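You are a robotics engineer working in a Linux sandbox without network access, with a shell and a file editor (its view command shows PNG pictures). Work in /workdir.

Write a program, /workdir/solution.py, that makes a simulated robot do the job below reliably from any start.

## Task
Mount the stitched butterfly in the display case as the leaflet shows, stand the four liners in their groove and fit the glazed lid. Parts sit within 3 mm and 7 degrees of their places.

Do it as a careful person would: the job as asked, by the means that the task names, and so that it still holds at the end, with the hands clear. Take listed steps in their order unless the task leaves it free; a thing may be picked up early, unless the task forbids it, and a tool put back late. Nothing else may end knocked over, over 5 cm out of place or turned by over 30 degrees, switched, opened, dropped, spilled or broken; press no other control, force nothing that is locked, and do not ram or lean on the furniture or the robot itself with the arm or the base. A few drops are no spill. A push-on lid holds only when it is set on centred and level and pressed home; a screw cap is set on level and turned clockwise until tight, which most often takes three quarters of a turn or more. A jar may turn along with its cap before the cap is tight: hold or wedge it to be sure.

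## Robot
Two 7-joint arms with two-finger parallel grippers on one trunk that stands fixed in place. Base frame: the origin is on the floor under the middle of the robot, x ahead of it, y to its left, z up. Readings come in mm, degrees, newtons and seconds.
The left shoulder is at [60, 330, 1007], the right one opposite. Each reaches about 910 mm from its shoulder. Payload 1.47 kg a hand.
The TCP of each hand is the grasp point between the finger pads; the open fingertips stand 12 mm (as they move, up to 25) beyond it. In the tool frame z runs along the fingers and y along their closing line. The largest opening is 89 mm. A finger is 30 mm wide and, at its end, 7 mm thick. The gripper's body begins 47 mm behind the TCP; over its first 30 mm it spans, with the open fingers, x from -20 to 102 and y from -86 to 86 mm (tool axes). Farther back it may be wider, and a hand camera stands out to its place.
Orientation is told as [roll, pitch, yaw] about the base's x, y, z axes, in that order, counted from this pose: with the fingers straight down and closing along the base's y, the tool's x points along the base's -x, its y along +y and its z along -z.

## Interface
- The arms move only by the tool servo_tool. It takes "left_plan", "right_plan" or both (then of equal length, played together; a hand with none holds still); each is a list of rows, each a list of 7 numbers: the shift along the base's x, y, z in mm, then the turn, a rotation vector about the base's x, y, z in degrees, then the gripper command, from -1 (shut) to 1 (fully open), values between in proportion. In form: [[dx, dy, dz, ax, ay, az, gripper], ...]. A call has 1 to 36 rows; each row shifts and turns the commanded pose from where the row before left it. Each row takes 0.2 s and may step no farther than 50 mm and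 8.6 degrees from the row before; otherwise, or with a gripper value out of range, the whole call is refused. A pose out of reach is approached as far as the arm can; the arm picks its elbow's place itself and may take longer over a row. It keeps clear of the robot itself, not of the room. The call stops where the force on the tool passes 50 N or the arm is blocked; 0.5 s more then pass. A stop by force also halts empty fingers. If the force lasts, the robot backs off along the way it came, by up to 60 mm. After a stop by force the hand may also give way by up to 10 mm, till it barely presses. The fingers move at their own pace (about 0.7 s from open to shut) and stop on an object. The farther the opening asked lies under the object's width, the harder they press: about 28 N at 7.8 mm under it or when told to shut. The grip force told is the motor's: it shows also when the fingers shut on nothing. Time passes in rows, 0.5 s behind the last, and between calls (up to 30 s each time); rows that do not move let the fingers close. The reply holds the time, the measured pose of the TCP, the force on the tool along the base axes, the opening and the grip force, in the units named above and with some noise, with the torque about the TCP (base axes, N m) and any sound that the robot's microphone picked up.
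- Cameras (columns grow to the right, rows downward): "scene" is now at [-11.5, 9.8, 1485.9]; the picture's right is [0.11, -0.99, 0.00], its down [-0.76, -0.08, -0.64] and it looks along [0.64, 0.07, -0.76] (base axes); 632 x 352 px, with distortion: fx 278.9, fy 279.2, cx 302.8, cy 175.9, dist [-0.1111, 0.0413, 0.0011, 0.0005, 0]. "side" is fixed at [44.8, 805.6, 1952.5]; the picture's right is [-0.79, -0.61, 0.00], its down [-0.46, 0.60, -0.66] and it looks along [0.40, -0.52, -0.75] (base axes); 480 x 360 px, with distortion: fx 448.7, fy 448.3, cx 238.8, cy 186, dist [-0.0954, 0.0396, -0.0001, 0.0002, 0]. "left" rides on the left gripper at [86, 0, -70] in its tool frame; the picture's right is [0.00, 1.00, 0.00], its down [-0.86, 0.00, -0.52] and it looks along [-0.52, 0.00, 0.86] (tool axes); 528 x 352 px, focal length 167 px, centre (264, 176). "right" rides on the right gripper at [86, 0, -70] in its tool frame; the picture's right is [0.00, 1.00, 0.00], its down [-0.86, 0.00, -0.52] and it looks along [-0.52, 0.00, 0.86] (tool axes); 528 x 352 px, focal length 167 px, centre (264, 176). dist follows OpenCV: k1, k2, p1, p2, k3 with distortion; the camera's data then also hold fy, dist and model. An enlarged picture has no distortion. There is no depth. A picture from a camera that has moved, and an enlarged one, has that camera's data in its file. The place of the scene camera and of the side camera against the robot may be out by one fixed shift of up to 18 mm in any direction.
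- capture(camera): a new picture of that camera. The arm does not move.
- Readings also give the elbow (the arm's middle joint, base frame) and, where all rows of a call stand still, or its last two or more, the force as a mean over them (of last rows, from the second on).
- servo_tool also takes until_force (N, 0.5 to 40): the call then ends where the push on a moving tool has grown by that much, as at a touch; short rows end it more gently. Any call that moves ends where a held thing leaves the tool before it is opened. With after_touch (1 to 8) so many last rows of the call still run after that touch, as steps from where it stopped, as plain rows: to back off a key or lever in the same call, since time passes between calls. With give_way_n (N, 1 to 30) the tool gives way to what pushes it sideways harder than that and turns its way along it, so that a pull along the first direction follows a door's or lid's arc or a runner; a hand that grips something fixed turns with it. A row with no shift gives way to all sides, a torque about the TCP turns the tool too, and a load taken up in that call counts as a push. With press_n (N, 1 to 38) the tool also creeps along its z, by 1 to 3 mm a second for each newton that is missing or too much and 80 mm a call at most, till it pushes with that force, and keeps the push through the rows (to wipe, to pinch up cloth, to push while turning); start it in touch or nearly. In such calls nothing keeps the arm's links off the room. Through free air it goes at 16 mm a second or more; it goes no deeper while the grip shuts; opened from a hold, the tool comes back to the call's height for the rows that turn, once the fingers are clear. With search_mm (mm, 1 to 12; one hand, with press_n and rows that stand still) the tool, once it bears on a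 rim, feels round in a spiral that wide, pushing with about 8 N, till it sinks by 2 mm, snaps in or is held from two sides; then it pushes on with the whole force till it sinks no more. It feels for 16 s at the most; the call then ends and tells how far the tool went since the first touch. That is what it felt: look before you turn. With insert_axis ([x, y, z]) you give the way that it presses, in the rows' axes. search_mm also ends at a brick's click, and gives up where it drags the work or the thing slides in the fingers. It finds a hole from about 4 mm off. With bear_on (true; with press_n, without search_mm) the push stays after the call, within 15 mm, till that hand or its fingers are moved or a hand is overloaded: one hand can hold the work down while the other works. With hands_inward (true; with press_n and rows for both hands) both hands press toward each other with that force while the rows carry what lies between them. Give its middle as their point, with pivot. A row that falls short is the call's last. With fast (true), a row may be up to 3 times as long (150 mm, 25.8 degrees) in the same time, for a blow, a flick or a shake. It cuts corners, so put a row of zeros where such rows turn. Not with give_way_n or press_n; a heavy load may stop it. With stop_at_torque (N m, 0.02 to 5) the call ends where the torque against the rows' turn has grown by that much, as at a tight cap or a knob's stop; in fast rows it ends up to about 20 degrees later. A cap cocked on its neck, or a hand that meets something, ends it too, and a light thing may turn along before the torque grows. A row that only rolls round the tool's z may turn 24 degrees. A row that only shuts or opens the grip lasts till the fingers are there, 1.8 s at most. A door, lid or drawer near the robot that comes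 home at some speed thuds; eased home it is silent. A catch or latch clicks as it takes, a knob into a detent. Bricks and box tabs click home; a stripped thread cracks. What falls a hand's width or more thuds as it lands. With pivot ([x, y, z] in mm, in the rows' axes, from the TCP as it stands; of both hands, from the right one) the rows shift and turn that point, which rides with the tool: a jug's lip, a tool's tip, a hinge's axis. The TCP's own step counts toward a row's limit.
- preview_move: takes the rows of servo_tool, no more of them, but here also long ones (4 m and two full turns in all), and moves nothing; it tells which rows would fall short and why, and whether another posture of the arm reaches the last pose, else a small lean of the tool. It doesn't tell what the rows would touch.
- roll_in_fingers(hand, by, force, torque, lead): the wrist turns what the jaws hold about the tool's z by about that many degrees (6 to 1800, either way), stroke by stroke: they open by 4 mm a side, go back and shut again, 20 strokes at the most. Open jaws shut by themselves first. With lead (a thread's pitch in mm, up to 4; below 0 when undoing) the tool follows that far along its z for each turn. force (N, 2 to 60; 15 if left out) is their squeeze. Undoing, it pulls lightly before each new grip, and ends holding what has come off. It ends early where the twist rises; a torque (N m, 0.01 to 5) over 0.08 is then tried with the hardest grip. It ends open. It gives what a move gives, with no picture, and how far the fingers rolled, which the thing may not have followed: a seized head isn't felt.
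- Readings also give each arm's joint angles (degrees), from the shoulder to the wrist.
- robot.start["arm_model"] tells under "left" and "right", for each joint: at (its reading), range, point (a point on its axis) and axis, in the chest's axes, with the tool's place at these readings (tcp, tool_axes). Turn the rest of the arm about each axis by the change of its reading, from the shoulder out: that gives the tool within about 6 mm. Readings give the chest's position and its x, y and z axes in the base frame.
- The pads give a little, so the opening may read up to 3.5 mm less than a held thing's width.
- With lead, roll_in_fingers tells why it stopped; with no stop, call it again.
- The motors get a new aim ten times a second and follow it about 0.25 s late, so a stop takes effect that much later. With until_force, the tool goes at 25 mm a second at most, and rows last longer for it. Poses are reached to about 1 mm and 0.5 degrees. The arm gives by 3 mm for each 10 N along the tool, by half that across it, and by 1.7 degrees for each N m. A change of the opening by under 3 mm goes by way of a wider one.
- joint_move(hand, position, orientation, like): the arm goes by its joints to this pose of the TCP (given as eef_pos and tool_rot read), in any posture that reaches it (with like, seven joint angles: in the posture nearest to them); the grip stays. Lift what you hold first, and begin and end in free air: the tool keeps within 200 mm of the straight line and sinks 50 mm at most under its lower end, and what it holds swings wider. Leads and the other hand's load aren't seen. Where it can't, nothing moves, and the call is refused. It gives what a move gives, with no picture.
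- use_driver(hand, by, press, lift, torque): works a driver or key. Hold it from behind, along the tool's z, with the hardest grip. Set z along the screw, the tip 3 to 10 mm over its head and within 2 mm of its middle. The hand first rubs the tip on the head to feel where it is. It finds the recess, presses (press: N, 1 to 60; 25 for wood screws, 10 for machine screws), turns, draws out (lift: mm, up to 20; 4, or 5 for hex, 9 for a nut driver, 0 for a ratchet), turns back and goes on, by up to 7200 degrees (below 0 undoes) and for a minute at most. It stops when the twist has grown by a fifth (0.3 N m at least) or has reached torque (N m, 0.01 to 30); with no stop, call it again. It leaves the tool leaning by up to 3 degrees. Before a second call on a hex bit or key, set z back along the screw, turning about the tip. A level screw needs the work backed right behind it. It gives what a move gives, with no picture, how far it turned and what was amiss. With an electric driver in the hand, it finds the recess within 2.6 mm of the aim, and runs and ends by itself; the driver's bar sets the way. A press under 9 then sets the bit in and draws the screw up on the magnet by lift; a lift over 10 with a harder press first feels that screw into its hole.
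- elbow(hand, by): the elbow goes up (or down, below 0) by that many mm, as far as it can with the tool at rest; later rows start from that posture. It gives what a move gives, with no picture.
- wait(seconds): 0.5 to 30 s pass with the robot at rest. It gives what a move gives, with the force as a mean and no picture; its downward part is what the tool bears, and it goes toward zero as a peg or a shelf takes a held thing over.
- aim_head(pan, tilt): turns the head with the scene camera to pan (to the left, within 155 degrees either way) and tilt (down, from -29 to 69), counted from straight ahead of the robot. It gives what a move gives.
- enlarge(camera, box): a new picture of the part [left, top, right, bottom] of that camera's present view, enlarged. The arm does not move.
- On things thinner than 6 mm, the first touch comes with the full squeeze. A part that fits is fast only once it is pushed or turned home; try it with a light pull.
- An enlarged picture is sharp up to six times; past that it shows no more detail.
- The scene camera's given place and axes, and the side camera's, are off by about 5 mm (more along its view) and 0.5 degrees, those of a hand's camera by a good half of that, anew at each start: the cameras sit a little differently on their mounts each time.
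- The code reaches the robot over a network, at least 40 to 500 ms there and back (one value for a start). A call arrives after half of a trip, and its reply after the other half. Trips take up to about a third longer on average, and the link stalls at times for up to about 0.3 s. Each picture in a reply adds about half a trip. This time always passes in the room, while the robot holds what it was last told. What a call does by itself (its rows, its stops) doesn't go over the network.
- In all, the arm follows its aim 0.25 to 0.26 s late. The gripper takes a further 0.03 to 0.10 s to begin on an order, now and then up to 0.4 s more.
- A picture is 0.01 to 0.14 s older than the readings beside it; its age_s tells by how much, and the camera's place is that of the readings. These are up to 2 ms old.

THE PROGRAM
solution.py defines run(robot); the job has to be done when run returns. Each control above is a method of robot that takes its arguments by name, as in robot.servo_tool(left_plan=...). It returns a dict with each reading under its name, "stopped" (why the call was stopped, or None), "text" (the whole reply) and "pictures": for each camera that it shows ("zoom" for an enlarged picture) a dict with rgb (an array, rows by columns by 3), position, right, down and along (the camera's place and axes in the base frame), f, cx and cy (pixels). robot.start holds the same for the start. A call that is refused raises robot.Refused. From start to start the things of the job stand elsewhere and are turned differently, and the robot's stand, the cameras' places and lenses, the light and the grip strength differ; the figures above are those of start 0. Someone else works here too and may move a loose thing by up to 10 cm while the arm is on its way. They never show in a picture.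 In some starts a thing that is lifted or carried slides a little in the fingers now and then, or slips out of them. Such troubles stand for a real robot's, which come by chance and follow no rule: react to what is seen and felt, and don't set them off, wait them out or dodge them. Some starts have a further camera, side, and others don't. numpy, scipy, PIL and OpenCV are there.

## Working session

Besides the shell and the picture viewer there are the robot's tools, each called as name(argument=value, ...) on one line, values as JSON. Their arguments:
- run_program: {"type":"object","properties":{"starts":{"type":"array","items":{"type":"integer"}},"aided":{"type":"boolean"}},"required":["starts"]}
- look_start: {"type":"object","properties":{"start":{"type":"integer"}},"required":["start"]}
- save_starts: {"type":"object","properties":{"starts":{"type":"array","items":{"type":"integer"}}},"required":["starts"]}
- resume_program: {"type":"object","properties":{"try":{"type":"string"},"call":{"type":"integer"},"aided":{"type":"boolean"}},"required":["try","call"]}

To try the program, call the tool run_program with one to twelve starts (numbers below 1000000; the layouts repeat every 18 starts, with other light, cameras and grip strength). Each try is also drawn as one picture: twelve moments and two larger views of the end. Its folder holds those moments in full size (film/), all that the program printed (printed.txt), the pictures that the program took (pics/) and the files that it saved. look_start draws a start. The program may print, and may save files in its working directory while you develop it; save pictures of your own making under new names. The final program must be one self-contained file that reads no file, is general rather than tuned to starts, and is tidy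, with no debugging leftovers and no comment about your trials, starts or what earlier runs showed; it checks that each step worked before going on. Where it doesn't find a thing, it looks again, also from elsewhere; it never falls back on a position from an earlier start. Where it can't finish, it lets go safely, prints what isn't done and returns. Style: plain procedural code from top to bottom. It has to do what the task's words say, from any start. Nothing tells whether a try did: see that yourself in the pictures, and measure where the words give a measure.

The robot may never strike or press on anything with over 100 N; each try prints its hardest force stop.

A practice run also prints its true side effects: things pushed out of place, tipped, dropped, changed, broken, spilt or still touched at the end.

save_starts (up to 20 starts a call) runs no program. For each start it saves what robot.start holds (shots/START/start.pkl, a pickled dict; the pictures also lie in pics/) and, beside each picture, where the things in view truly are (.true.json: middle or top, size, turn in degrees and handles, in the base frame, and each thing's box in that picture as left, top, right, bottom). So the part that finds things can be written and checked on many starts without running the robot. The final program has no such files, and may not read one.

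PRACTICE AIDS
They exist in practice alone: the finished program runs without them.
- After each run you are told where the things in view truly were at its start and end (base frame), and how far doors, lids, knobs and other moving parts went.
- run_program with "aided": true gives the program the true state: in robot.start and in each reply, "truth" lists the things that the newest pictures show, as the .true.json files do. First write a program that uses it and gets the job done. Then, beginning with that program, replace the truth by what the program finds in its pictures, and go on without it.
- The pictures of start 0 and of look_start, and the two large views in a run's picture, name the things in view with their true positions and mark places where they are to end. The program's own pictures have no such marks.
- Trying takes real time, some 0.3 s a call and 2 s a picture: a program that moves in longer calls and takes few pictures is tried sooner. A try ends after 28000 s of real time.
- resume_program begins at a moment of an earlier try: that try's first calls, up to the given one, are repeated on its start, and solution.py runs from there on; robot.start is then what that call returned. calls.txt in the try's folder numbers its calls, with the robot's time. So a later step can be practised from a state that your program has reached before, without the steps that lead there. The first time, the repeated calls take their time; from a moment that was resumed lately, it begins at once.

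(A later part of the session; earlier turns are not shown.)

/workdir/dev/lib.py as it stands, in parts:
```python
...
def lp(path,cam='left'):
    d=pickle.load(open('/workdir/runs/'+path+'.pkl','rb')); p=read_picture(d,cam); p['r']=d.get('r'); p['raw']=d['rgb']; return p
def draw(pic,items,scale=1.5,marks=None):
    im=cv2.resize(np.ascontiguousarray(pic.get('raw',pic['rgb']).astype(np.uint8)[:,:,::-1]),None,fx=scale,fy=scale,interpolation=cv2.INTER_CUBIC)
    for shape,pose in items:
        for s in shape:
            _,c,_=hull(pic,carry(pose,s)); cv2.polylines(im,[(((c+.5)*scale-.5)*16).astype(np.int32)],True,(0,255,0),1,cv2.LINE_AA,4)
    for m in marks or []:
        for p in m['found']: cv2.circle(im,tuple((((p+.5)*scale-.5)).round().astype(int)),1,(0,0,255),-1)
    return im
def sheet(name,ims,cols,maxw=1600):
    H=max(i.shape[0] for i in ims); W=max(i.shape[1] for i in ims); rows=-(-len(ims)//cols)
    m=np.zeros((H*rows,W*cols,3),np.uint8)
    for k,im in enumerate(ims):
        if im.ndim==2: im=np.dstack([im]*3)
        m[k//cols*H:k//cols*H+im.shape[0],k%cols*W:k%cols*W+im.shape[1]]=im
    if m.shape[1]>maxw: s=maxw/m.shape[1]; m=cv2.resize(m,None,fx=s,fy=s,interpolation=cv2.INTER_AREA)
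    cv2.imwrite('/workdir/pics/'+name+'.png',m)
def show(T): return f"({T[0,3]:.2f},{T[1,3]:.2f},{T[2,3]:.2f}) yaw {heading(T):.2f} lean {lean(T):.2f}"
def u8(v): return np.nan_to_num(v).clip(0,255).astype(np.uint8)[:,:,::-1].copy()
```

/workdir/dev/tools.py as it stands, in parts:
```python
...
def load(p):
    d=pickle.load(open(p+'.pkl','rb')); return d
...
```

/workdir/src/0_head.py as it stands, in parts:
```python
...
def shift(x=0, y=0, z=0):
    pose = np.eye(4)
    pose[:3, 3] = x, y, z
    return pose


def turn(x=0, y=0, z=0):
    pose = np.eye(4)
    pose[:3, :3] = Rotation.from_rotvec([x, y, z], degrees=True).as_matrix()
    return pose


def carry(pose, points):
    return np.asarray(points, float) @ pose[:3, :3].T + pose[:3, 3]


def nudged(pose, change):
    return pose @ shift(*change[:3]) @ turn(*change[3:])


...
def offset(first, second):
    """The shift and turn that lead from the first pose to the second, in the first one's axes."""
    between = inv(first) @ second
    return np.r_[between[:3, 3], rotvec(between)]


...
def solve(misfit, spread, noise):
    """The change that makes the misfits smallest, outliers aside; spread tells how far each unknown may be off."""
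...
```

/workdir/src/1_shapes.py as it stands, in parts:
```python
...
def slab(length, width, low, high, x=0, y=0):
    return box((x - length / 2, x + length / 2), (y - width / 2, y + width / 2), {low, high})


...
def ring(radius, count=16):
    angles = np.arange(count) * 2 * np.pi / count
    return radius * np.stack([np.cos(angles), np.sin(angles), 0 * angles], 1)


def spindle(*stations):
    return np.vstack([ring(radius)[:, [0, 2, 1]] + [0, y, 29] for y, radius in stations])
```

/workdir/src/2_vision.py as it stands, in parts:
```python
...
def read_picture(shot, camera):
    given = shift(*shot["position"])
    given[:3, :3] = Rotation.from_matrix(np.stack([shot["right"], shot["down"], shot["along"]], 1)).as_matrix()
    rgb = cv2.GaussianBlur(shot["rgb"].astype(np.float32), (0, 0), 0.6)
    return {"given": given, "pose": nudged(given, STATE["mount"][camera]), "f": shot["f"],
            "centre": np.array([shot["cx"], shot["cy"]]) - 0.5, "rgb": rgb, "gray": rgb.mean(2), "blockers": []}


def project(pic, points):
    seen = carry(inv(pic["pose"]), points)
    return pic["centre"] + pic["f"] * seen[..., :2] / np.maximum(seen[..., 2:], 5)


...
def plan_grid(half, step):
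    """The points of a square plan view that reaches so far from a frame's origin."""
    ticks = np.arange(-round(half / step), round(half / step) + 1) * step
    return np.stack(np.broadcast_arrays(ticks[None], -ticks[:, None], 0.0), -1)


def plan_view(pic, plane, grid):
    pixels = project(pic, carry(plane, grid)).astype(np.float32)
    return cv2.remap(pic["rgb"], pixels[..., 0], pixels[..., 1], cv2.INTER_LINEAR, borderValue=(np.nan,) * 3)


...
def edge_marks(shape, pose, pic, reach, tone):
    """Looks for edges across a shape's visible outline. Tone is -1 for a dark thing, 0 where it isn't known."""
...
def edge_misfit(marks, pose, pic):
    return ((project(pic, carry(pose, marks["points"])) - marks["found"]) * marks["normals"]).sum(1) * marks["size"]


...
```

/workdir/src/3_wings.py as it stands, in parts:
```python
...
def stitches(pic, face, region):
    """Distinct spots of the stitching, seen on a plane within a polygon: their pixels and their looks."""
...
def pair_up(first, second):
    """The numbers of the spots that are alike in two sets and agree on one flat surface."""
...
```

View /workdir/pics/a.png

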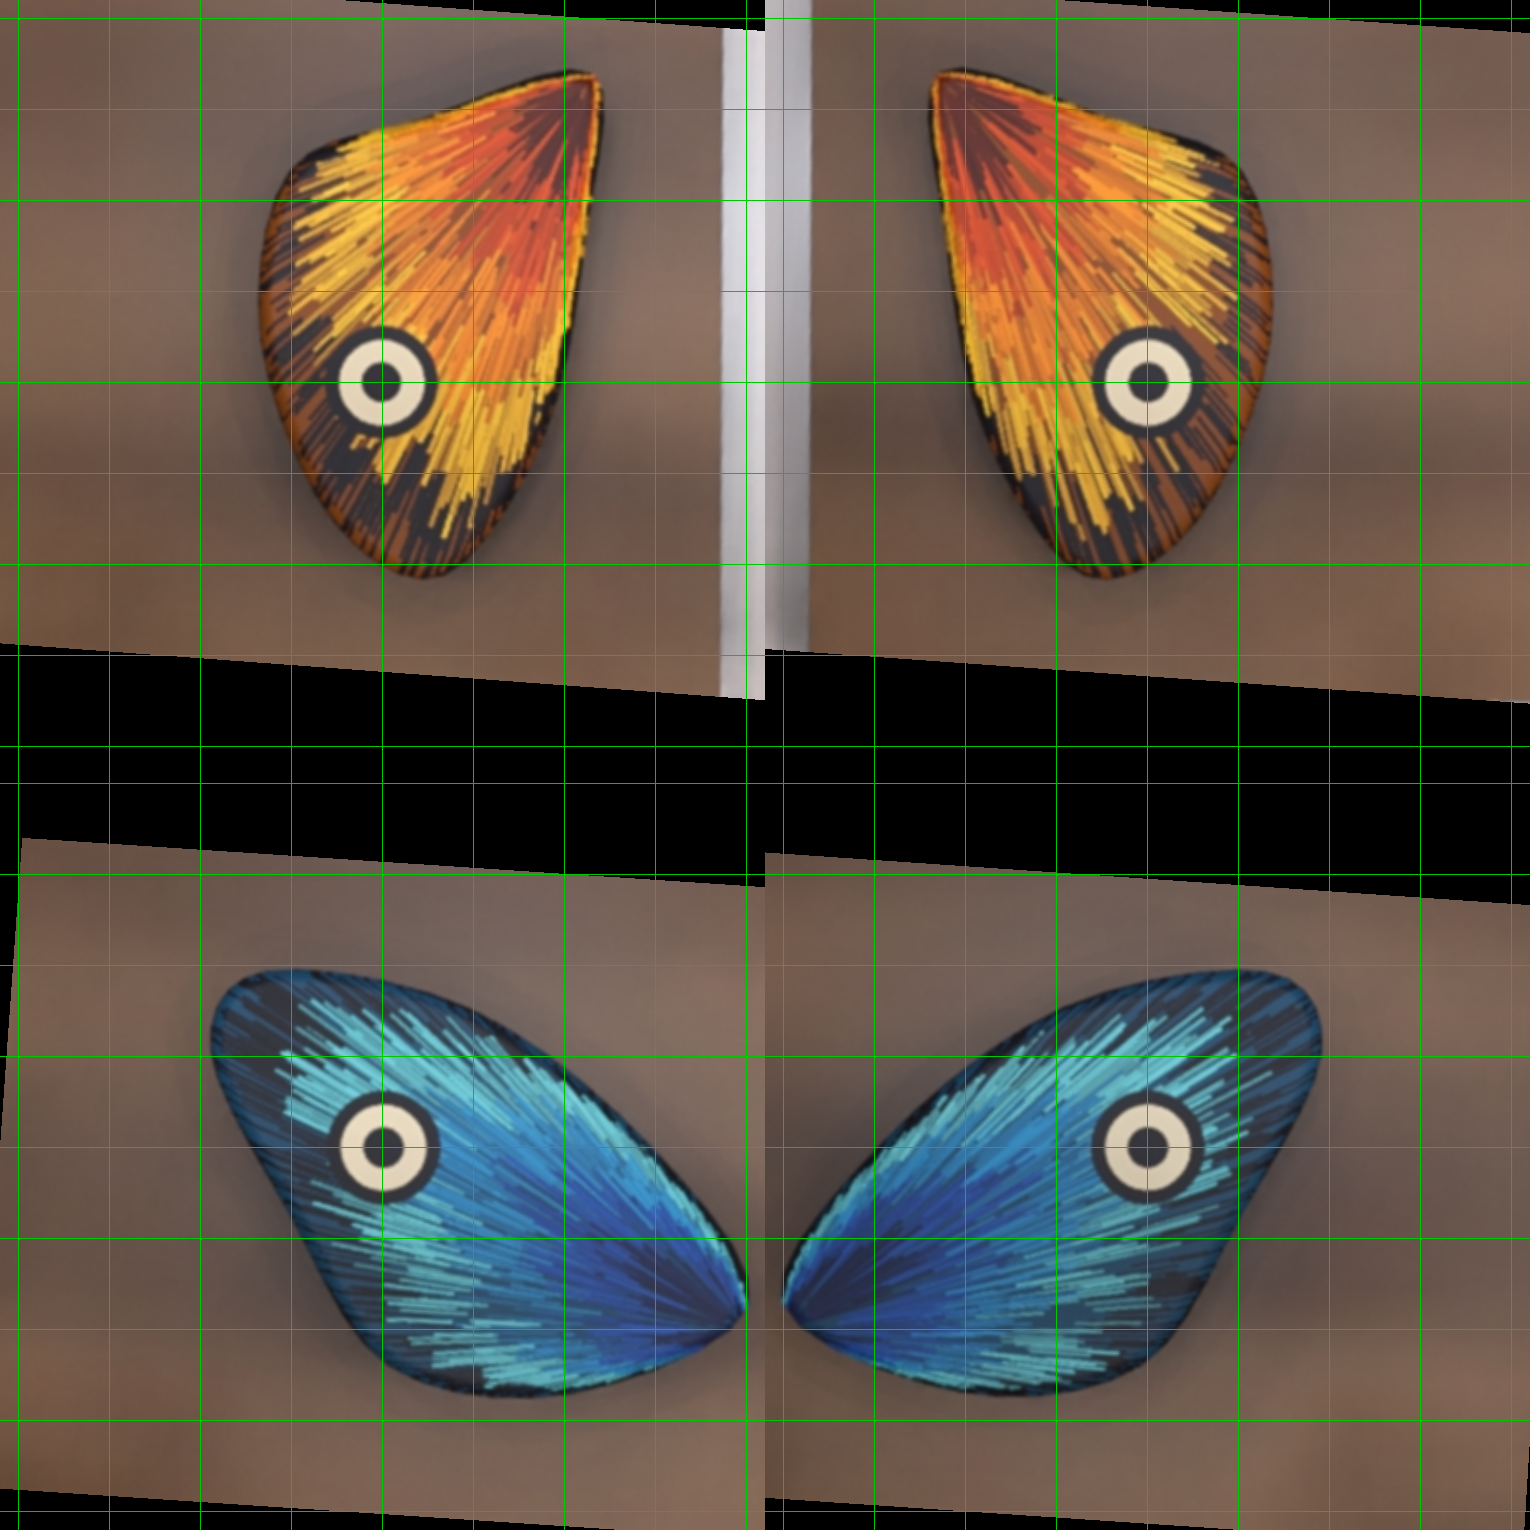

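```bash
cd /workdir/dev
cat > t7.py <<'EOF'
from lib import *
STATE['mount']['left']=np.load('mount006.npy')
OUT={0:[(23.7,33.8),(24.3,31),(21.2,7.4),(19,-2),(15.2,-11.9),(10.2,-19),(4.5,-21.6),(-1.3,-19),(-6.8,-13),(-10.7,-4.7),(-13.4,10),(-12.3,18.9),(-8.5,25.2),(20.7,34.3)],
2:[(40.2,-17.9),(32.8,-3.6),(24,5.2),(13,13.4),(2,17.8),(-9,19.7),(-15.5,18.2),(-18.9,12),(-3,-19.9),(3.1,-25.4),(9.7,-27.3),(18.5,-27.5),(28.4,-25.4),(37.2,-21.2)]}
ims=[]
def handpose(r,h):
    T=shift(*r[h+'_eef_pos']); T[:3,:3]=Rotation.from_euler('xyz',r[h+'_tool_rot'],degrees=True).as_matrix(); return T@turn(z=90)
def track(tex,T,pic,reg):
    for k in range(3):
        s=stitches(pic,T,reg); a,b=pair_up(tex,s)
        size=norm(pic['pose'][:3,3]-T[:3,3])/pic['f']
        T=nudged(T,solve(lambda c:(project(pic,carry(nudged(T,c),tex['places'][a]))-s['pixels'][b]).ravel()*size,[20,20,20,30,30,30],.3))
    return T,len(a)
for i,j,H,guess in[(0,0,19,(4.5,8.5)),(2,1,26,(9,-5))]:
    E=pickle.load(open(f'E{i}.pkl','rb')); reg=np.c_[OUT[i],np.zeros(14)]
    tex=stitches(lp(f'006_start17/part{i}_top'),E,reg)
    for n in('pre','grip','lift','back'):
        p=lp(f'007_start17/{n}{j}'); T,c=track(tex,E@shift(z={'lift':25,'back':12}.get(n,0)),p,reg)
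        G=inv(handpose(p['r'],'left'))@T; print(n,c,show(T),offset(np.eye(4),G))
    for k in (0,1,2):
        p=lp(f'007_start17/under{j}{k}','right'); U=handpose(p['r'],'left')@G@shift(z=-6)
        try: U,c=track(tex,U,p,reg)
        except Exception as e: print('fail',e); continue
        print('under',k,c,offset(handpose(p['r'],'left')@G@shift(z=-6),U))
        B=U@shift(*guess,6-H)
        shape=[slab(20,12,8,H-6),slab(14,5,1,8),slab(12,3,0,1)]
        if k==2:
            for z in(0,8):
                g=plan_grid(15,.05)+[*guess,0]; v=u8(plan_view(p,U@shift(z=6-H+z),g))
                for t in range(-15,25,1):
                    x=int(round(300+(t-guess[0])/.05)); y=int(round(300-(t-guess[1])/.05)); col=(0,0,255) if t%5==0 else (0,160,0)
                    cv2.line(v,(x,0),(x,25),col,1); cv2.line(v,(0,y),(25,y),col,1)
                ims.append(v)
        B2,q=fit(shape,B,[p],[3,3,0,0,0,2],2.5,0); print('   tab',offset(U,B2),q)
        if k==2: ims.append(draw(p,[(shape,B2)],1.5)[:,100:700])
sheet('a',ims,3)
EOF
time python3 t7.py
```

```text
pre 336 (385.76,193.84,764.86) yaw -86.08 lean 0.09 [ -2.33 -12.91 -32.12  -0.1   -0.19   8.22]
grip 279 (385.94,192.84,764.90) yaw -85.67 lean 0.87 [ -2.31 -13.4  -16.68  -0.09  -0.96   8.63]
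lift 269 (385.81,192.79,790.63) yaw -85.64 lean 1.00 [ -2.01 -14.21 -16.95  -0.08  -1.1    8.66]
back 254 (385.27,192.35,777.97) yaw -85.57 lean 1.05 [ -1.94 -13.91 -16.23  -0.13  -0.84   8.83]
under 0 45 [ 0.36 -4.34 -0.08  0.11 -0.02  0.22]
   tab [  7.59   7.76 -13.    -0.     0.    -0.21] 0.8
under 1 39 [-4.07 -2.7  -0.62  0.63 -0.23  0.76]
   tab [  5.4    5.12 -13.     0.    -0.    -1.46] 0.8108108108108109
under 2 171 [ 0.99 -3.88 -1.42  0.34 -0.05  0.39]
   tab [  5.31   7.77 -13.     0.     0.    -0.15] 0.9642857142857143
pre 363 (486.67,220.68,772.26) yaw -86.06 lean 0.11 [ -1.91  12.8  -33.41   0.02   0.12 -48.36]
grip 316 (487.04,219.60,772.46) yaw -86.00 lean 0.78 [ -0.51  11.68 -17.96  -0.01   0.75 -47.7 ]
lift 295 (486.57,218.71,796.52) yaw -85.99 lean 0.51 [ -0.83  12.21 -17.86   0.02   0.85 -47.69]
back 307 (487.53,219.43,784.53) yaw -85.86 lean 0.17 [ -0.83  12.07 -17.72  -0.03   0.9  -47.76]
under 0 58 [ 1.03 -4.59  0.82  0.22  0.12  0.39]
   tab [ 11.17  -4.75 -20.     0.    -0.    -0.13] 0.926829268292683
under 1 16 [-4.3  -2.53  0.02  0.25  0.37 -0.27]
   tab [  9.68  -6.44 -20.    -0.    -0.     0.36] 0.8048780487804879
under 2 164 [ 1.07 -4.28 -1.17  0.46 -0.06  0.33]
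   tab [  9.46  -4.82 -20.     0.    -0.     0.01] 0.96875
real	0m9.801s
user	0m11.428s
sys	0m0.771s
```

View /workdir/pics/a.png

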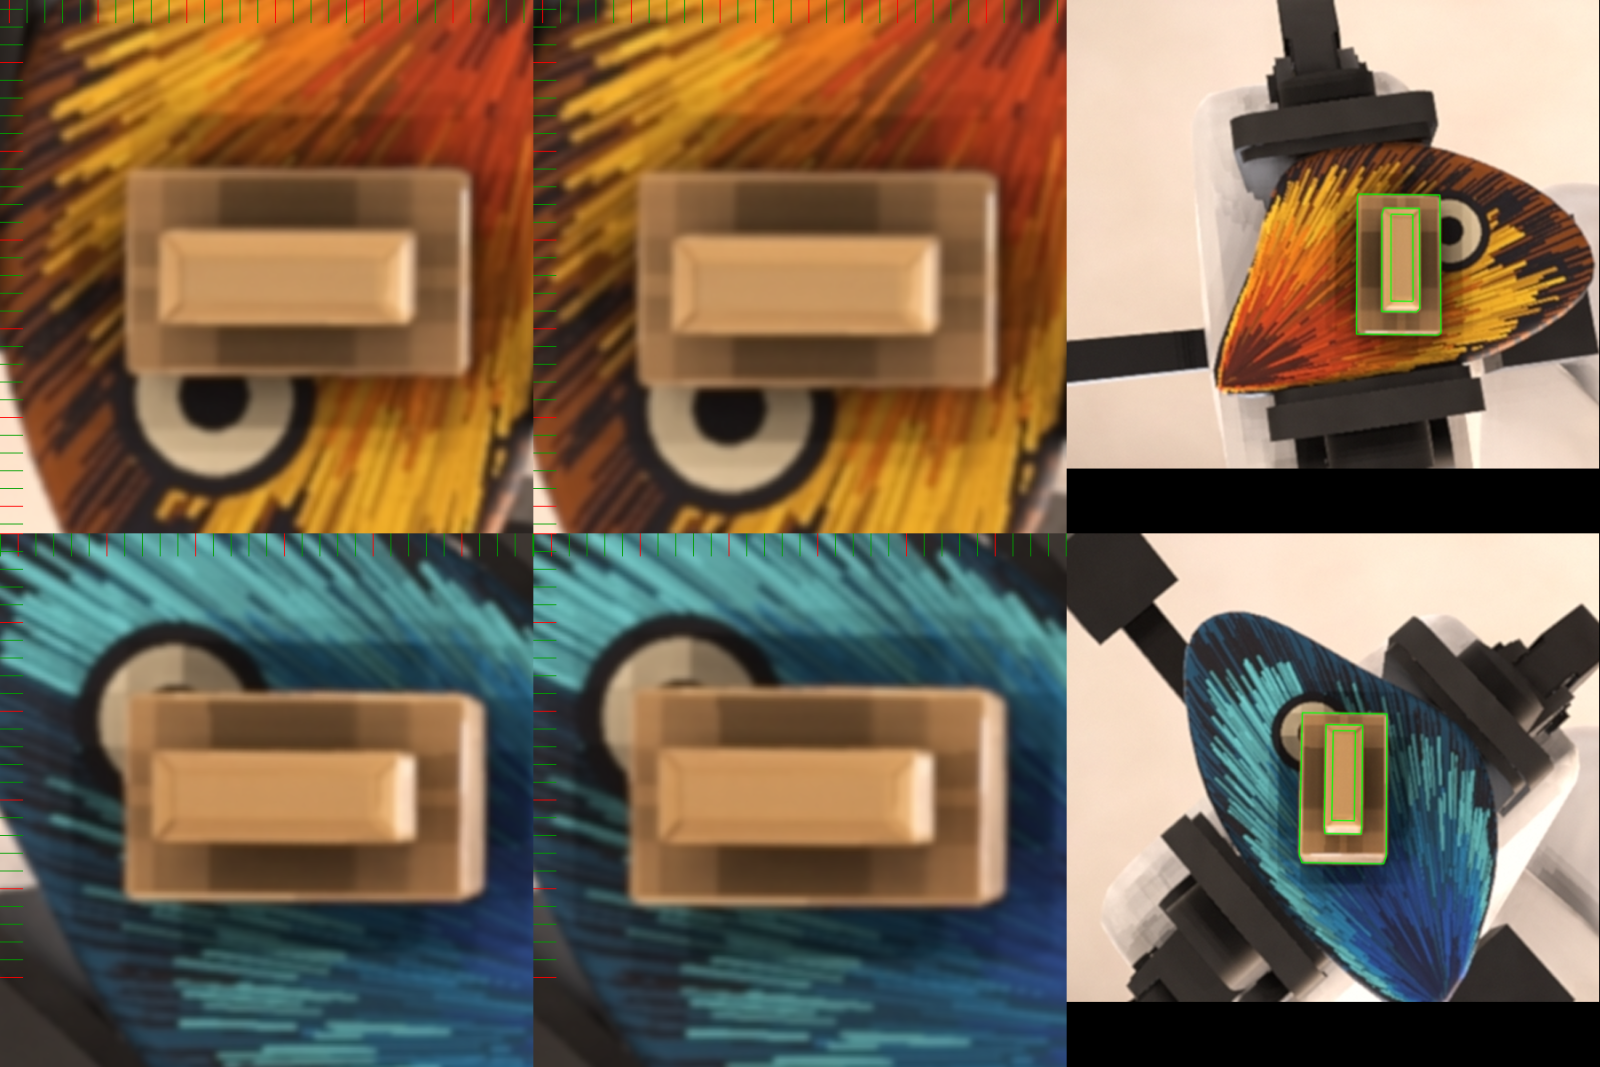

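```bash
cd /workdir/dev
cat >> lib.py <<'EOF'
def handpose(r,h):
    T=shift(*r[h+'_eef_pos']); T[:3,:3]=Rotation.from_euler('xyz',r[h+'_tool_rot'],degrees=True).as_matrix(); return T@turn(z=90)
def gridded(pic,T,half,step,every=5,crop=None):
    v=u8(plan_view(pic,T,plan_grid(half,step))); n=round(half/step); o=v.copy()
    for t in range(-int(half//every)*every,int(half)+1,every):
        k=int(round(n+t/step)); c=(0,0,255) if t==0 else (0,200,0); cv2.line(o,(k,0),(k,2*n),c,1); cv2.line(o,(0,k),(2*n,k),c,1)
    return cv2.addWeighted(v,.6,o,.4,0)
EOF
cat > t8.py <<'EOF'
from lib import *
STATE['mount']['left']=np.load('mount006.npy')
for n in ['006_start17/cal0','006_start17/cal3','006_start17/cal5','007_start17/pre0','007_start17/grip0','007_start17/lift0','007_start17/back0','008_start20/case','008_start20/part0','008_start22/case','008_start22/part1','008_start24/part1']:
    p=lp(n); print(n,offset(handpose(p['r'],'left'),p['given']))
BODY=[spindle((-26.5,.5),(-18,3.6),(-1,4.4),(3,3.3)),spindle((3,3.3),(6,5),(16,5),(20.5,2.8)),spindle((20.5,2.8),(24,4),(28,.5)),slab(8,20,8,25)]
pics=[lp(f'006_start17/part4_{s}') for s in('top','a')]
T,q=fit(BODY,shift(567,249,740)@turn(z=-130),pics,[5,5,2,2,2,5],4); print(show(T),q)
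ims=[gridded(pics[0],T@shift(z=29)@turn(z=90),40,.05)[600:1000]]
p=lp('007_start17/pre2'); T2,q=fit(BODY,T,[p],[5,5,0,0,0,5],4); print(show(T2),q)
p=lp('007_start17/lift2'); G=inv(handpose(p['r'],'left'))@shift(z=25)@T2
p=lp('007_start17/under20','right'); U=handpose(p['r'],'left')@G
U,q=fit(BODY+[slab(5,14,0,8)],U,[p],[5,5,5,0,0,0],6); print(q)
ims.append(gridded(p,U@shift(z=17)@turn(z=90)@turn(x=90),40,.05)[400:1200])
sheet('a',ims,1)
sheet('b',[draw(p,[(BODY,U)])]+[draw(p,[(BODY,T)]) for p in pics],2)
EOF
time python3 t8.py
```

```text
006_start17/cal0 [  0.26  86.86  69.1  148.86  -0.01  -0.  ]
006_start17/cal3 [ -0.55  86.72  68.95 148.89   0.15  -0.06]
006_start17/cal5 [  1.11  86.78  69.06 148.79  -0.04   0.05]
007_start17/pre0 [  0.35  87.2   69.25 148.9   -0.     0.07]
007_start17/grip0 [  0.25  87.19  69.35 148.9    0.01   0.05]
007_start17/lift0 [  0.51  86.41  69.15 148.91  -0.01   0.09]
007_start17/back0 [  0.48  86.87  69.7  148.88   0.11   0.06]
008_start20/case [ -0.22  87.25  68.88 148.8    0.02  -0.01]
008_start20/part0 [ -0.17  87.38  69.45 148.88   0.05   0.09]
008_start22/case [  1.28  86.37  68.89 148.79   0.1    0.  ]
008_start22/part1 [  1.37  86.84  69.05 148.81   0.09  -0.09]
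008_start24/part1 [ -0.61  86.47  69.55 148.9   -0.1   -0.08]
(568.68,246.25,738.15) yaw -129.36 lean 4.81 0.7401574803149606
(569.19,245.77,738.20) yaw -129.60 lean 4.81 0.640625
0.35064935064935066
real	0m2.913s
user	0m2.433s
sys	0m0.717s
```

View /workdir/pics/a.png

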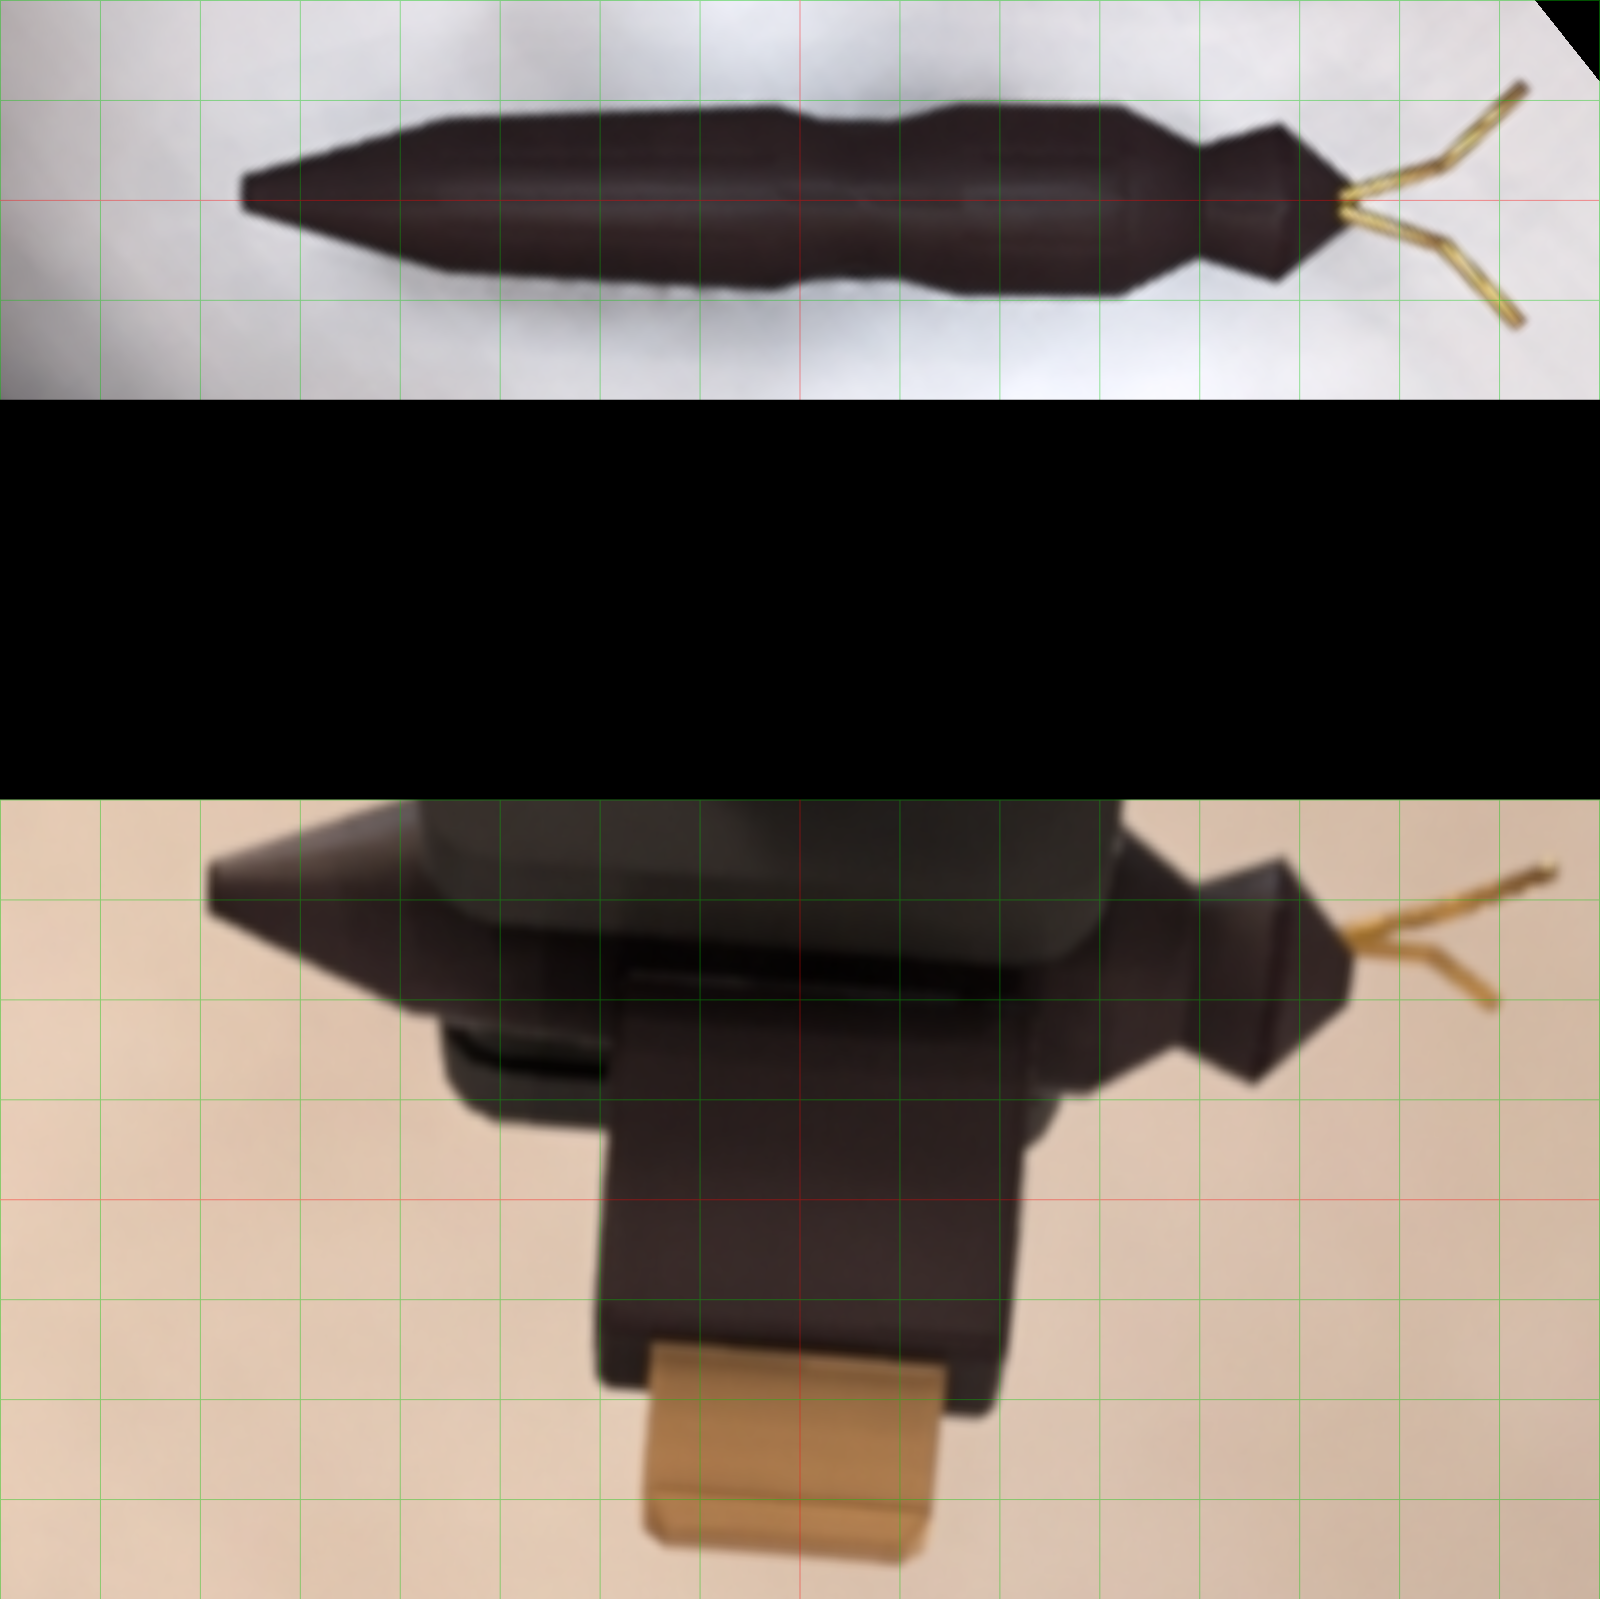

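```bash
cd /workdir; head -42 runs/007_start17/printed.txt | cut -c1-150; head -30 runs/007_start17/calls.txt | cut -c1-200; python3 -c "
import pickle
s=pickle.load(open('shots/3/start.pkl','rb')); print(s['text'][:3000])"
```

```text
1 [0, 0, 0, 0, 0, 0, 1] [420.3, 250.3, 899.8] [0.1, -0.1, -179.8] [0.7, -0.7, 0.3] 8.8
1 [0, 0, 0, 0, 0, 0, 1] [420.3, 250.3, 899.9] [0.1, -0.1, -179.8] [-0.3, 0.6, -0.3] 9.9
1 [0, 0, 0, 0, 0, 0, 1] [420.3, 250.3, 899.8] [0.1, -0.1, -179.8] [-0.5, -1.0, 0.3] 10.9
1 [0, 0, 0, 0, 0, 0, 1] [420.3, 250.3, 899.8] [0.1, -0.1, -179.8] [-0.1, -0.1, 1.3] 11.9
5 [0, 0, 0, 0, 0, 0, 1] [420.3, 250.3, 899.8] [0.1, -0.1, -179.8] [0.1, -0.1, -0.5] 13.7
5 [0, 0, 0, 0, 0, 0, 1] [420.3, 250.3, 899.8] [0.1, -0.1, -179.8] [0.2, -0.2, -0.5] 15.5
wait [420.3, 250.3, 899.8] [0.1, -0.1, -179.8] [-0.3, 0.3, 0.6]
wait [420.3, 250.3, 899.8] [0.1, -0.1, -179.8] [-0.5, -0.2, 0.2]
1 [0.3, 0, 0, 0, 0, 0, 1] [420.3, 250.3, 899.8] [0.1, -0.1, -179.8] [0.3, -0.2, 0.4] 20.2
1 [0.3, 0, 0, 0, 0, 0, 1] [420.3, 250.3, 899.8] [0.1, -0.1, -179.8] [-0.7, 0.7, 0.2] 21.2
1 [0.3, 0, 0, 0, 0, 0, 1] [421.4, 250.2, 898.9] [0.1, -0.1, -179.8] [-0.1, 0.1, 0.5] 22.2
1 [0.3, 0, 0, 0, 0, 0, 1] [421.2, 250.2, 900.0] [0.1, -0.1, -179.8] [-0.4, 0.7, 0.3] 23.4
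1 [0.3, 0, 0, 0, 0, 0, 1] [421.2, 250.2, 899.9] [0.1, -0.1, -179.8] [-0.5, 0.2, 0.5] 24.4
1 [0.3, 0, 0, 0, 0, 0, 1] [421.2, 250.2, 899.9] [0.1, -0.1, -179.8] [-0.7, 0.0, 0.3] 25.4
1 [0, 0, -2, 0, 0, 0, 1] [421.5, 250.4, 897.6] [0.1, -0.1, -179.8] [-0.5, 0.0, 0.1] 26.5
1 [0, 0, -2, 0, 0, 0, 1] [421.3, 250.2, 895.6] [0.1, -0.1, -179.8] [-0.2, -0.2, -0.2] 27.5
1 [0, 0, -2, 0, 0, 0, 1] [421.5, 250.2, 893.4] [0.1, -0.1, -179.8] [0.4, -0.4, 0.2] 28.5
1 [0, 0, -2, 0, 0, 0, 1] [421.6, 250.3, 891.5] [0.1, -0.1, -179.8] [-0.4, -0.5, 0.2] 29.5
1 [0, 0, -2, 0, 0, 0, 1] [421.8, 250.3, 889.1] [0.1, -0.1, -179.8] [0.3, -0.7, -0.7] 30.5
1 [0, 0, -2, 0, 0, 0, 1] [422.2, 250.2, 888.3] [0.1, -0.1, -179.8] [-0.7, 0.0, -0.4] 31.5
8 [0, 0, -1, 0, 0, 0, 1] [421.6, 250.1, 880.9] [0.1, -0.1, -179.8] [1.1, -0.2, 0.7] 34.0
8 [0, 0, -1, 0, 0, 0, 1] [421.1, 251.1, 872.3] [0.1, -0.1, -179.8] [0.7, -0.9, 0.2] 36.5
8 [0, 0, -1, 0, 0, 0, 1] [421.7, 250.3, 863.9] [0.1, -0.1, -179.8] [-0.5, 0.3, 1.0] 38.9
8 [0, 0, -1, 0, 0, 0, 1] [421.4, 250.5, 856.2] [0.1, -0.2, -179.8] [0.4, -0.2, 0.2] 41.3
1 [0, 0, 10, 0, 0, 0, 1] [421.8, 250.3, 866.7] [0.1, -0.1, -179.8] [0.0, -0.6, -0.5] 42.4
1 [0, 0, 10, 0, 0, 0, 1] [421.6, 250.3, 876.3] [0.1, -0.1, -179.8] [1.0, 0.0, -0.1] 43.5
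1 [0, 0, 10, 0, 0, 0, 1] [421.0, 250.6, 886.0] [0.1, -0.1, -179.8] [-0.5, -0.2, -0.6] 44.5
1 [0, 0, 10, 0, 0, 0, 1] [421.1, 250.2, 896.1] [0.1, -0.1, -179.8] [-0.1, 0.0, -0.1] 45.6
8 [0, 0, -1, 0, 0, 0, 1] [421.9, 250.5, 888.1] [0.1, -0.1, -179.8] [-0.2, -0.8, -0.7] 48.2
8 [0, 0, -1, 0, 0, 0, 1] [421.3, 249.8, 880.4] [0.1, -0.1, -179.8] [-0.4, 0.2, 0.3] 50.6
8 [0, 0, -1, 0, 0, 0, 1] [421.4, 249.4, 872.0] [0.1, -0.1, -179.8] [0.8, -0.2, -0.1] 53.0
right to [ 480 -300  950] err [0.  0.1 0.6] [0.1 0.1 0. ] F [-1.0, -0.5, -0.7] w 88.7 0.1 J [-9.8, -8.3, 13.3, 128.6, 2.3, 59.6, 92.2]
right to [ 480.  -111.2  936.9] err [1.3 0.6 0.5] [-0.1 -0.  -0.3] F [1.2, 0.4, -0.5] w 88.7 0.0 J [-9.4, 16.6, 6.7, 131.6, 83.9, 85.5, 32.1]
left to [398.9 190.5 850. ] err [ 0.5  0.4 -0.2] [ 0.2  0.1 -0.4] F [-0.3, 0.7, -1.1] w 45.7 0.1 J [13.0, -8.7, 9.4, 147.6, 2.0, 41.2, 16.0]
left to [398.9 190.5 796.7] err [-0.   1.  -0.2] [ 0.1 -0.   0.2] F [0.3, -0.5, -0.6] w 45.7 0.1 J [12.5, -0.3, 9.7, 150.1, -0.1, 30.2, 18.1]
left to [398.9 190.5 796.7] err [-0.5  0.   0.3] [ 0.1 -0.1  0.2] F [-0.1, 0.0, 0.6] w 45.7 0.0 J [12.6, -0.4, 9.8, 150.1, -0.1, 30.2, 18.2]
left to [398.9 190.5 781.7] err [-0.   0.4 -0.5] [-0.4 -0.1 -0.3] F [-0.5, 0.0, -0.1] w 45.7 0.0 J [12.5, 2.4, 9.6, 150.6, -0.2, 26.8, 17.4]
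left to [398.9 190.5 781.7] err [ 0.2 -1.1 -0.1] [ 0.1 -0.1  0.2] F [0.0, -0.1, 1.1] w 45.7 0.1 J [12.7, 2.6, 9.7, 150.2, -1.2, 27.2, 19.1]
left to [399.1 189.4 781.6] err [0.  0.1 0. ] [0. 0. 0.] F [-0.7, 0.1, -0.6] w 34.8 6.8 J [12.7, 2.6, 9.7, 150.2, -1.2, 27.2, 19.1]
left to [399.1 189.4 806.6] err [0.7 0.3 1. ] [0. 0. 0.] F [-0.1, -0.9, 0.3] w 34.8 7.3 J [12.8, -2.1, 9.8, 149.6, 0.4, 32.3, 17.9]
left to [399.1 189.4 931.6] err [-1.2 -0.4 -0.6] [0. 0. 0.] F [-0.3, 1.2, -0.5] w 34.8 6.9 J [13.2, -17.8, 9.0, 141.1, 3.2, 56.4, 15.7]
left to [480   0 980] err [ 1.4 -1.5 -0.1] [-0.1  0.2  0.1] F [0.4, -0.4, -0.3] w 34.8 7.7 J [21.2, 12.9, 18.8, 99.5, -4.2, 68.4, 32.7]
1 3.5 s joint_move
2 7.8 s joint_move
3 8.8 s servo_tool
4 9.9 s servo_tool
5 10.9 s servo_tool
6 11.9 s servo_tool
7 13.7 s servo_tool
8 15.5 s servo_tool
9 17.4 s wait
10 19.2 s wait
11 20.2 s servo_tool
12 21.2 s servo_tool
13 22.2 s servo_tool
14 23.4 s servo_tool
15 24.4 s servo_tool
16 25.4 s servo_tool
17 26.5 s servo_tool
18 27.5 s servo_tool
19 28.5 s servo_tool
20 29.5 s servo_tool
21 30.5 s servo_tool
22 31.5 s servo_tool
23 34.0 s servo_tool
24 36.5 s servo_tool
25 38.9 s servo_tool
26 41.3 s servo_tool
27 42.4 s servo_tool
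28 43.5 s servo_tool
29 44.5 s servo_tool
30 45.6 s servo_tool
time_s: 0.0
left_eef_pos: [426.8, 179.0, 1032.2]
left_tool_rot: [0.0, 0.0, 0.0]
left_wrist_force: [0.7, 0.2, 0.5]
left_moment: [-0.01, -0.03, -0.02]
left_width: 88.9
left_gripper_force: 0.2
left_joint angles: [39.2, -16.5, -14.8, 122.6, -4.3, 73.5, -153.8]
left_elbow: [40.5, 362.0, 1303.9]
right_eef_pos: [415.4, -203.8, 1018.6]
right_tool_rot: [0.0, 0.0, 0.0]
right_wrist_force: [-0.8, -0.4, -0.1]
right_moment: [0.0, -0.01, -0.02]
right_width: 88.7
right_gripper_force: 0.1
right_joint angles: [79.7, -32.3, -48.7, 126.8, -24.3, 77.0, -138.4]
right_elbow: [74.9, -461.4, 1271.1]
chest position: [0.1, 0.1, 1007.0]
chest axes: [[1.0, -0.0002, 0.0], [0.0002, 1.0, 0.0], [0.0, 0.0, 1.0]]
head pan, tilt: [-10.6, 50.0]
```

```bash
cd /workdir/dev
cat >> lib.py <<'EOF'
def fit_shape(make,g,gs,views,reaches,tone=-1,verbose=True):
    """views: list of [pose,pics,spread]"""
    g=np.array(g,float); n=len(g)
    for reach in reaches:
        S=make(g); V=np.vstack(S); D=np.stack([(np.vstack(make(g+e*1e-3))-V)/1e-3 for e in np.eye(n)],-1)
        starts=np.cumsum([0]+[len(s) for s in S])
        def dP(P):
            out=[]
            for q in P:
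                best=None
                for s0,s in zip(starts,S):
                    a=s[:,None];b=s[None];d=b-a;t=((q-a)*d).sum(-1)/((d*d).sum(-1)+1e-9);e=norm(a+d*t[...,None]-q,axis=-1)+(t<0)+(t>1)
                    i,j=np.unravel_index(e.argmin(),e.shape)
                    if best is None or e[i,j]<best[0]: best=(e[i,j],D[s0+i]*(1-t[i,j])+D[s0+j]*t[i,j])
                out.append(best[1])
            return np.array(out).reshape(-1,3,n)
        M=[[(m,dP(m['points']),p) for p in ps for m in [edge_marks(S,T,p,reach,tone)]] for T,ps,_ in views]
        def mis(v): return np.concatenate([edge_misfit({**m,'points':m['points']+j@v[:n]},nudged(views[k][0],v[n+6*k:n+6*k+6]),p) for k in range(len(views)) for m,j,p in M[k]])
        v=solve(mis,np.r_[gs,np.concatenate([w[2] for w in views])],reach/6); g=g+v[:n]
        for k,w in enumerate(views): w[0]=nudged(w[0],v[n+6*k:n+6*k+6])
        if verbose: print(reach,g,np.median(abs(mis(v))).round(3))
    return g
def fingers(hand,w):
    tip=np.interp(w,[0,22,44,62,89],[24.6,25,23.8,20.8,12])
    return [carry(hand,s) for side in(-1,1) for s in(box((side*w/2,side*(w/2+6.5)),(-16,16),(-tip,40-tip)),box((side*w/2,side*(w/2+13)),(-9,9),(7-tip,45-tip)),
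        np.vstack([box((side*w/2,side*(w/2+16)),(-10,10),(40-tip,)),box((side*(w/2+5),side*(w/3+58)),(-10,10),(70-tip,))]))]
def block_own(p,h):
    p['blockers']=fingers(handpose(p['r'],h),p['r'][h+'_width']); return p
EOF
cat > t9.py <<'EOF'
from lib import *
STATE['mount']['left']=np.load('mount006.npy'); STATE['mount']['right']=np.zeros(6)
def body(g):
    az,k,y0,r0,y1,r1,y2,r2,y3,r3,y4,r4,y5,r5,y6,r6,y7,r7,y8,r8,pw,pl,pz=g
    sp=lambda *st:np.vstack([ring(r)[:,[0,2,1]]*[1,1,k]+[0,y,az] for y,r in st])
    return [sp((y0,r0),(y1,r1),(y2,r2),(y3,r3)),sp((y3,r3),(y4,r4),(y5,r5),(y6,r6)),sp((y6,r6),(y7,r7),(y8,r8)),box((-pw/2,pw/2),(-pl/2,pl/2),(pz,25)),slab(5,14,1,8)]
g=[27.5,1.4,-27,.85,-17.3,3.8,-1,4.6,3,3.2,7.8,4.8,15.7,4.8,19.4,2.8,23.3,3.9,27,1.3,8,20,8]
pics=[lp(f'006_start17/part4_{s}') for s in('top','a')]+[lp(f'005_start17/part4_{s}') for s in('top','obl')]+[block_own(lp('007_start17/pre2'),'left')]
T,q=fit(body(g),shift(567,249,740)@turn(z=-130),pics,[5,5,2,0,0,5],4); print(show(T),q)
views=[[T,pics,[1,1,1,0,0,1]]]
p=lp('007_start17/grip2'); G=inv(handpose(p['r'],'left'))@T
for k in range(3):
    p=lp(f'007_start17/under2{k}','right'); H=handpose(p['r'],'left'); U=H@G
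    U=shift(*(p['pose'][:3,:3]@[0,0,0]))@U
    # right camera offset from the wing results
    p['pose']=shift(0,0,0)@p['pose']
    best=max((fit(body(g),U@shift(*d),[p],[5,5,5,0,0,0],4)[::-1] for d in[(0,0,0),(0,-4,0),(-4,0,0),(-4,-3,0),(1,-4,-1)]),key=lambda a:a[0]); U2=best[1]
    p['blockers']=fingers(U2@inv(G),10)
    U2,q=fit(body(g),U2,[p],[2,2,2,1,1,1],2.5); print(offset(U,U2),q)
    views.append([U2,[p],[1,1,1,1,1,1]])
g=fit_shape(body,g,[1,.2]+[1,.5]*9+[.5,.5,.5],views,[2.5,1.5,1,1])
print(show(views[0][0]))
sheet('a',[draw(p,[(body(g),T)],1.2) for T,ps,_ in views for p in ps][1:7],3)
EOF
time python3 t9.py
```

```text
(567.66,248.27,740.21) yaw -130.08 lean 0.00 0.7811634349030471
[-2.72 -2.18  4.31  2.97 -0.59  4.18] 0.7678571428571429
[ -2.77 -10.58  -4.01  -0.43   0.46   1.41] 0.8627450980392157
[ 2.8  -3.91  1.46  0.24 -0.3   0.08] 0.7555555555555555
2.5 [ 27.66   1.28 -28.6    0.99 -17.92   4.07  -2.15   4.57   1.78   3.62   7.06   5.04  14.7    4.71  18.33   2.81  22.39   4.03  26.09   1.18   8.05  20.14
   7.85] 0.388
1.5 [ 27.09   1.25 -29.67   0.83 -18.77   4.1   -2.93   4.54   0.82   3.64   6.32   5.02  14.01   4.68  17.59   2.77  21.62   4.07  25.41   0.99   7.94  19.89
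   7.45] 0.291
1 [ 27.05   1.23 -29.75   0.9  -19.17   4.05  -3.35   4.61   0.49   3.63   5.92   5.    13.53   4.72  17.57   2.81  21.37   4.13  25.23   0.88   7.81  19.86
   7.21] 0.121
1 [ 27.1    1.23 -29.92   0.87 -19.47   4.01  -3.5    4.61   0.38   3.61   5.59   4.97  13.21   4.79  17.6    2.84  21.26   4.15  25.18   0.83   7.84  19.72
   7.15] 0.097
(569.61,246.67,740.96) yaw -129.81 lean 0.00
real	0m6.554s
user	0m6.518s
sys	0m0.197s
```

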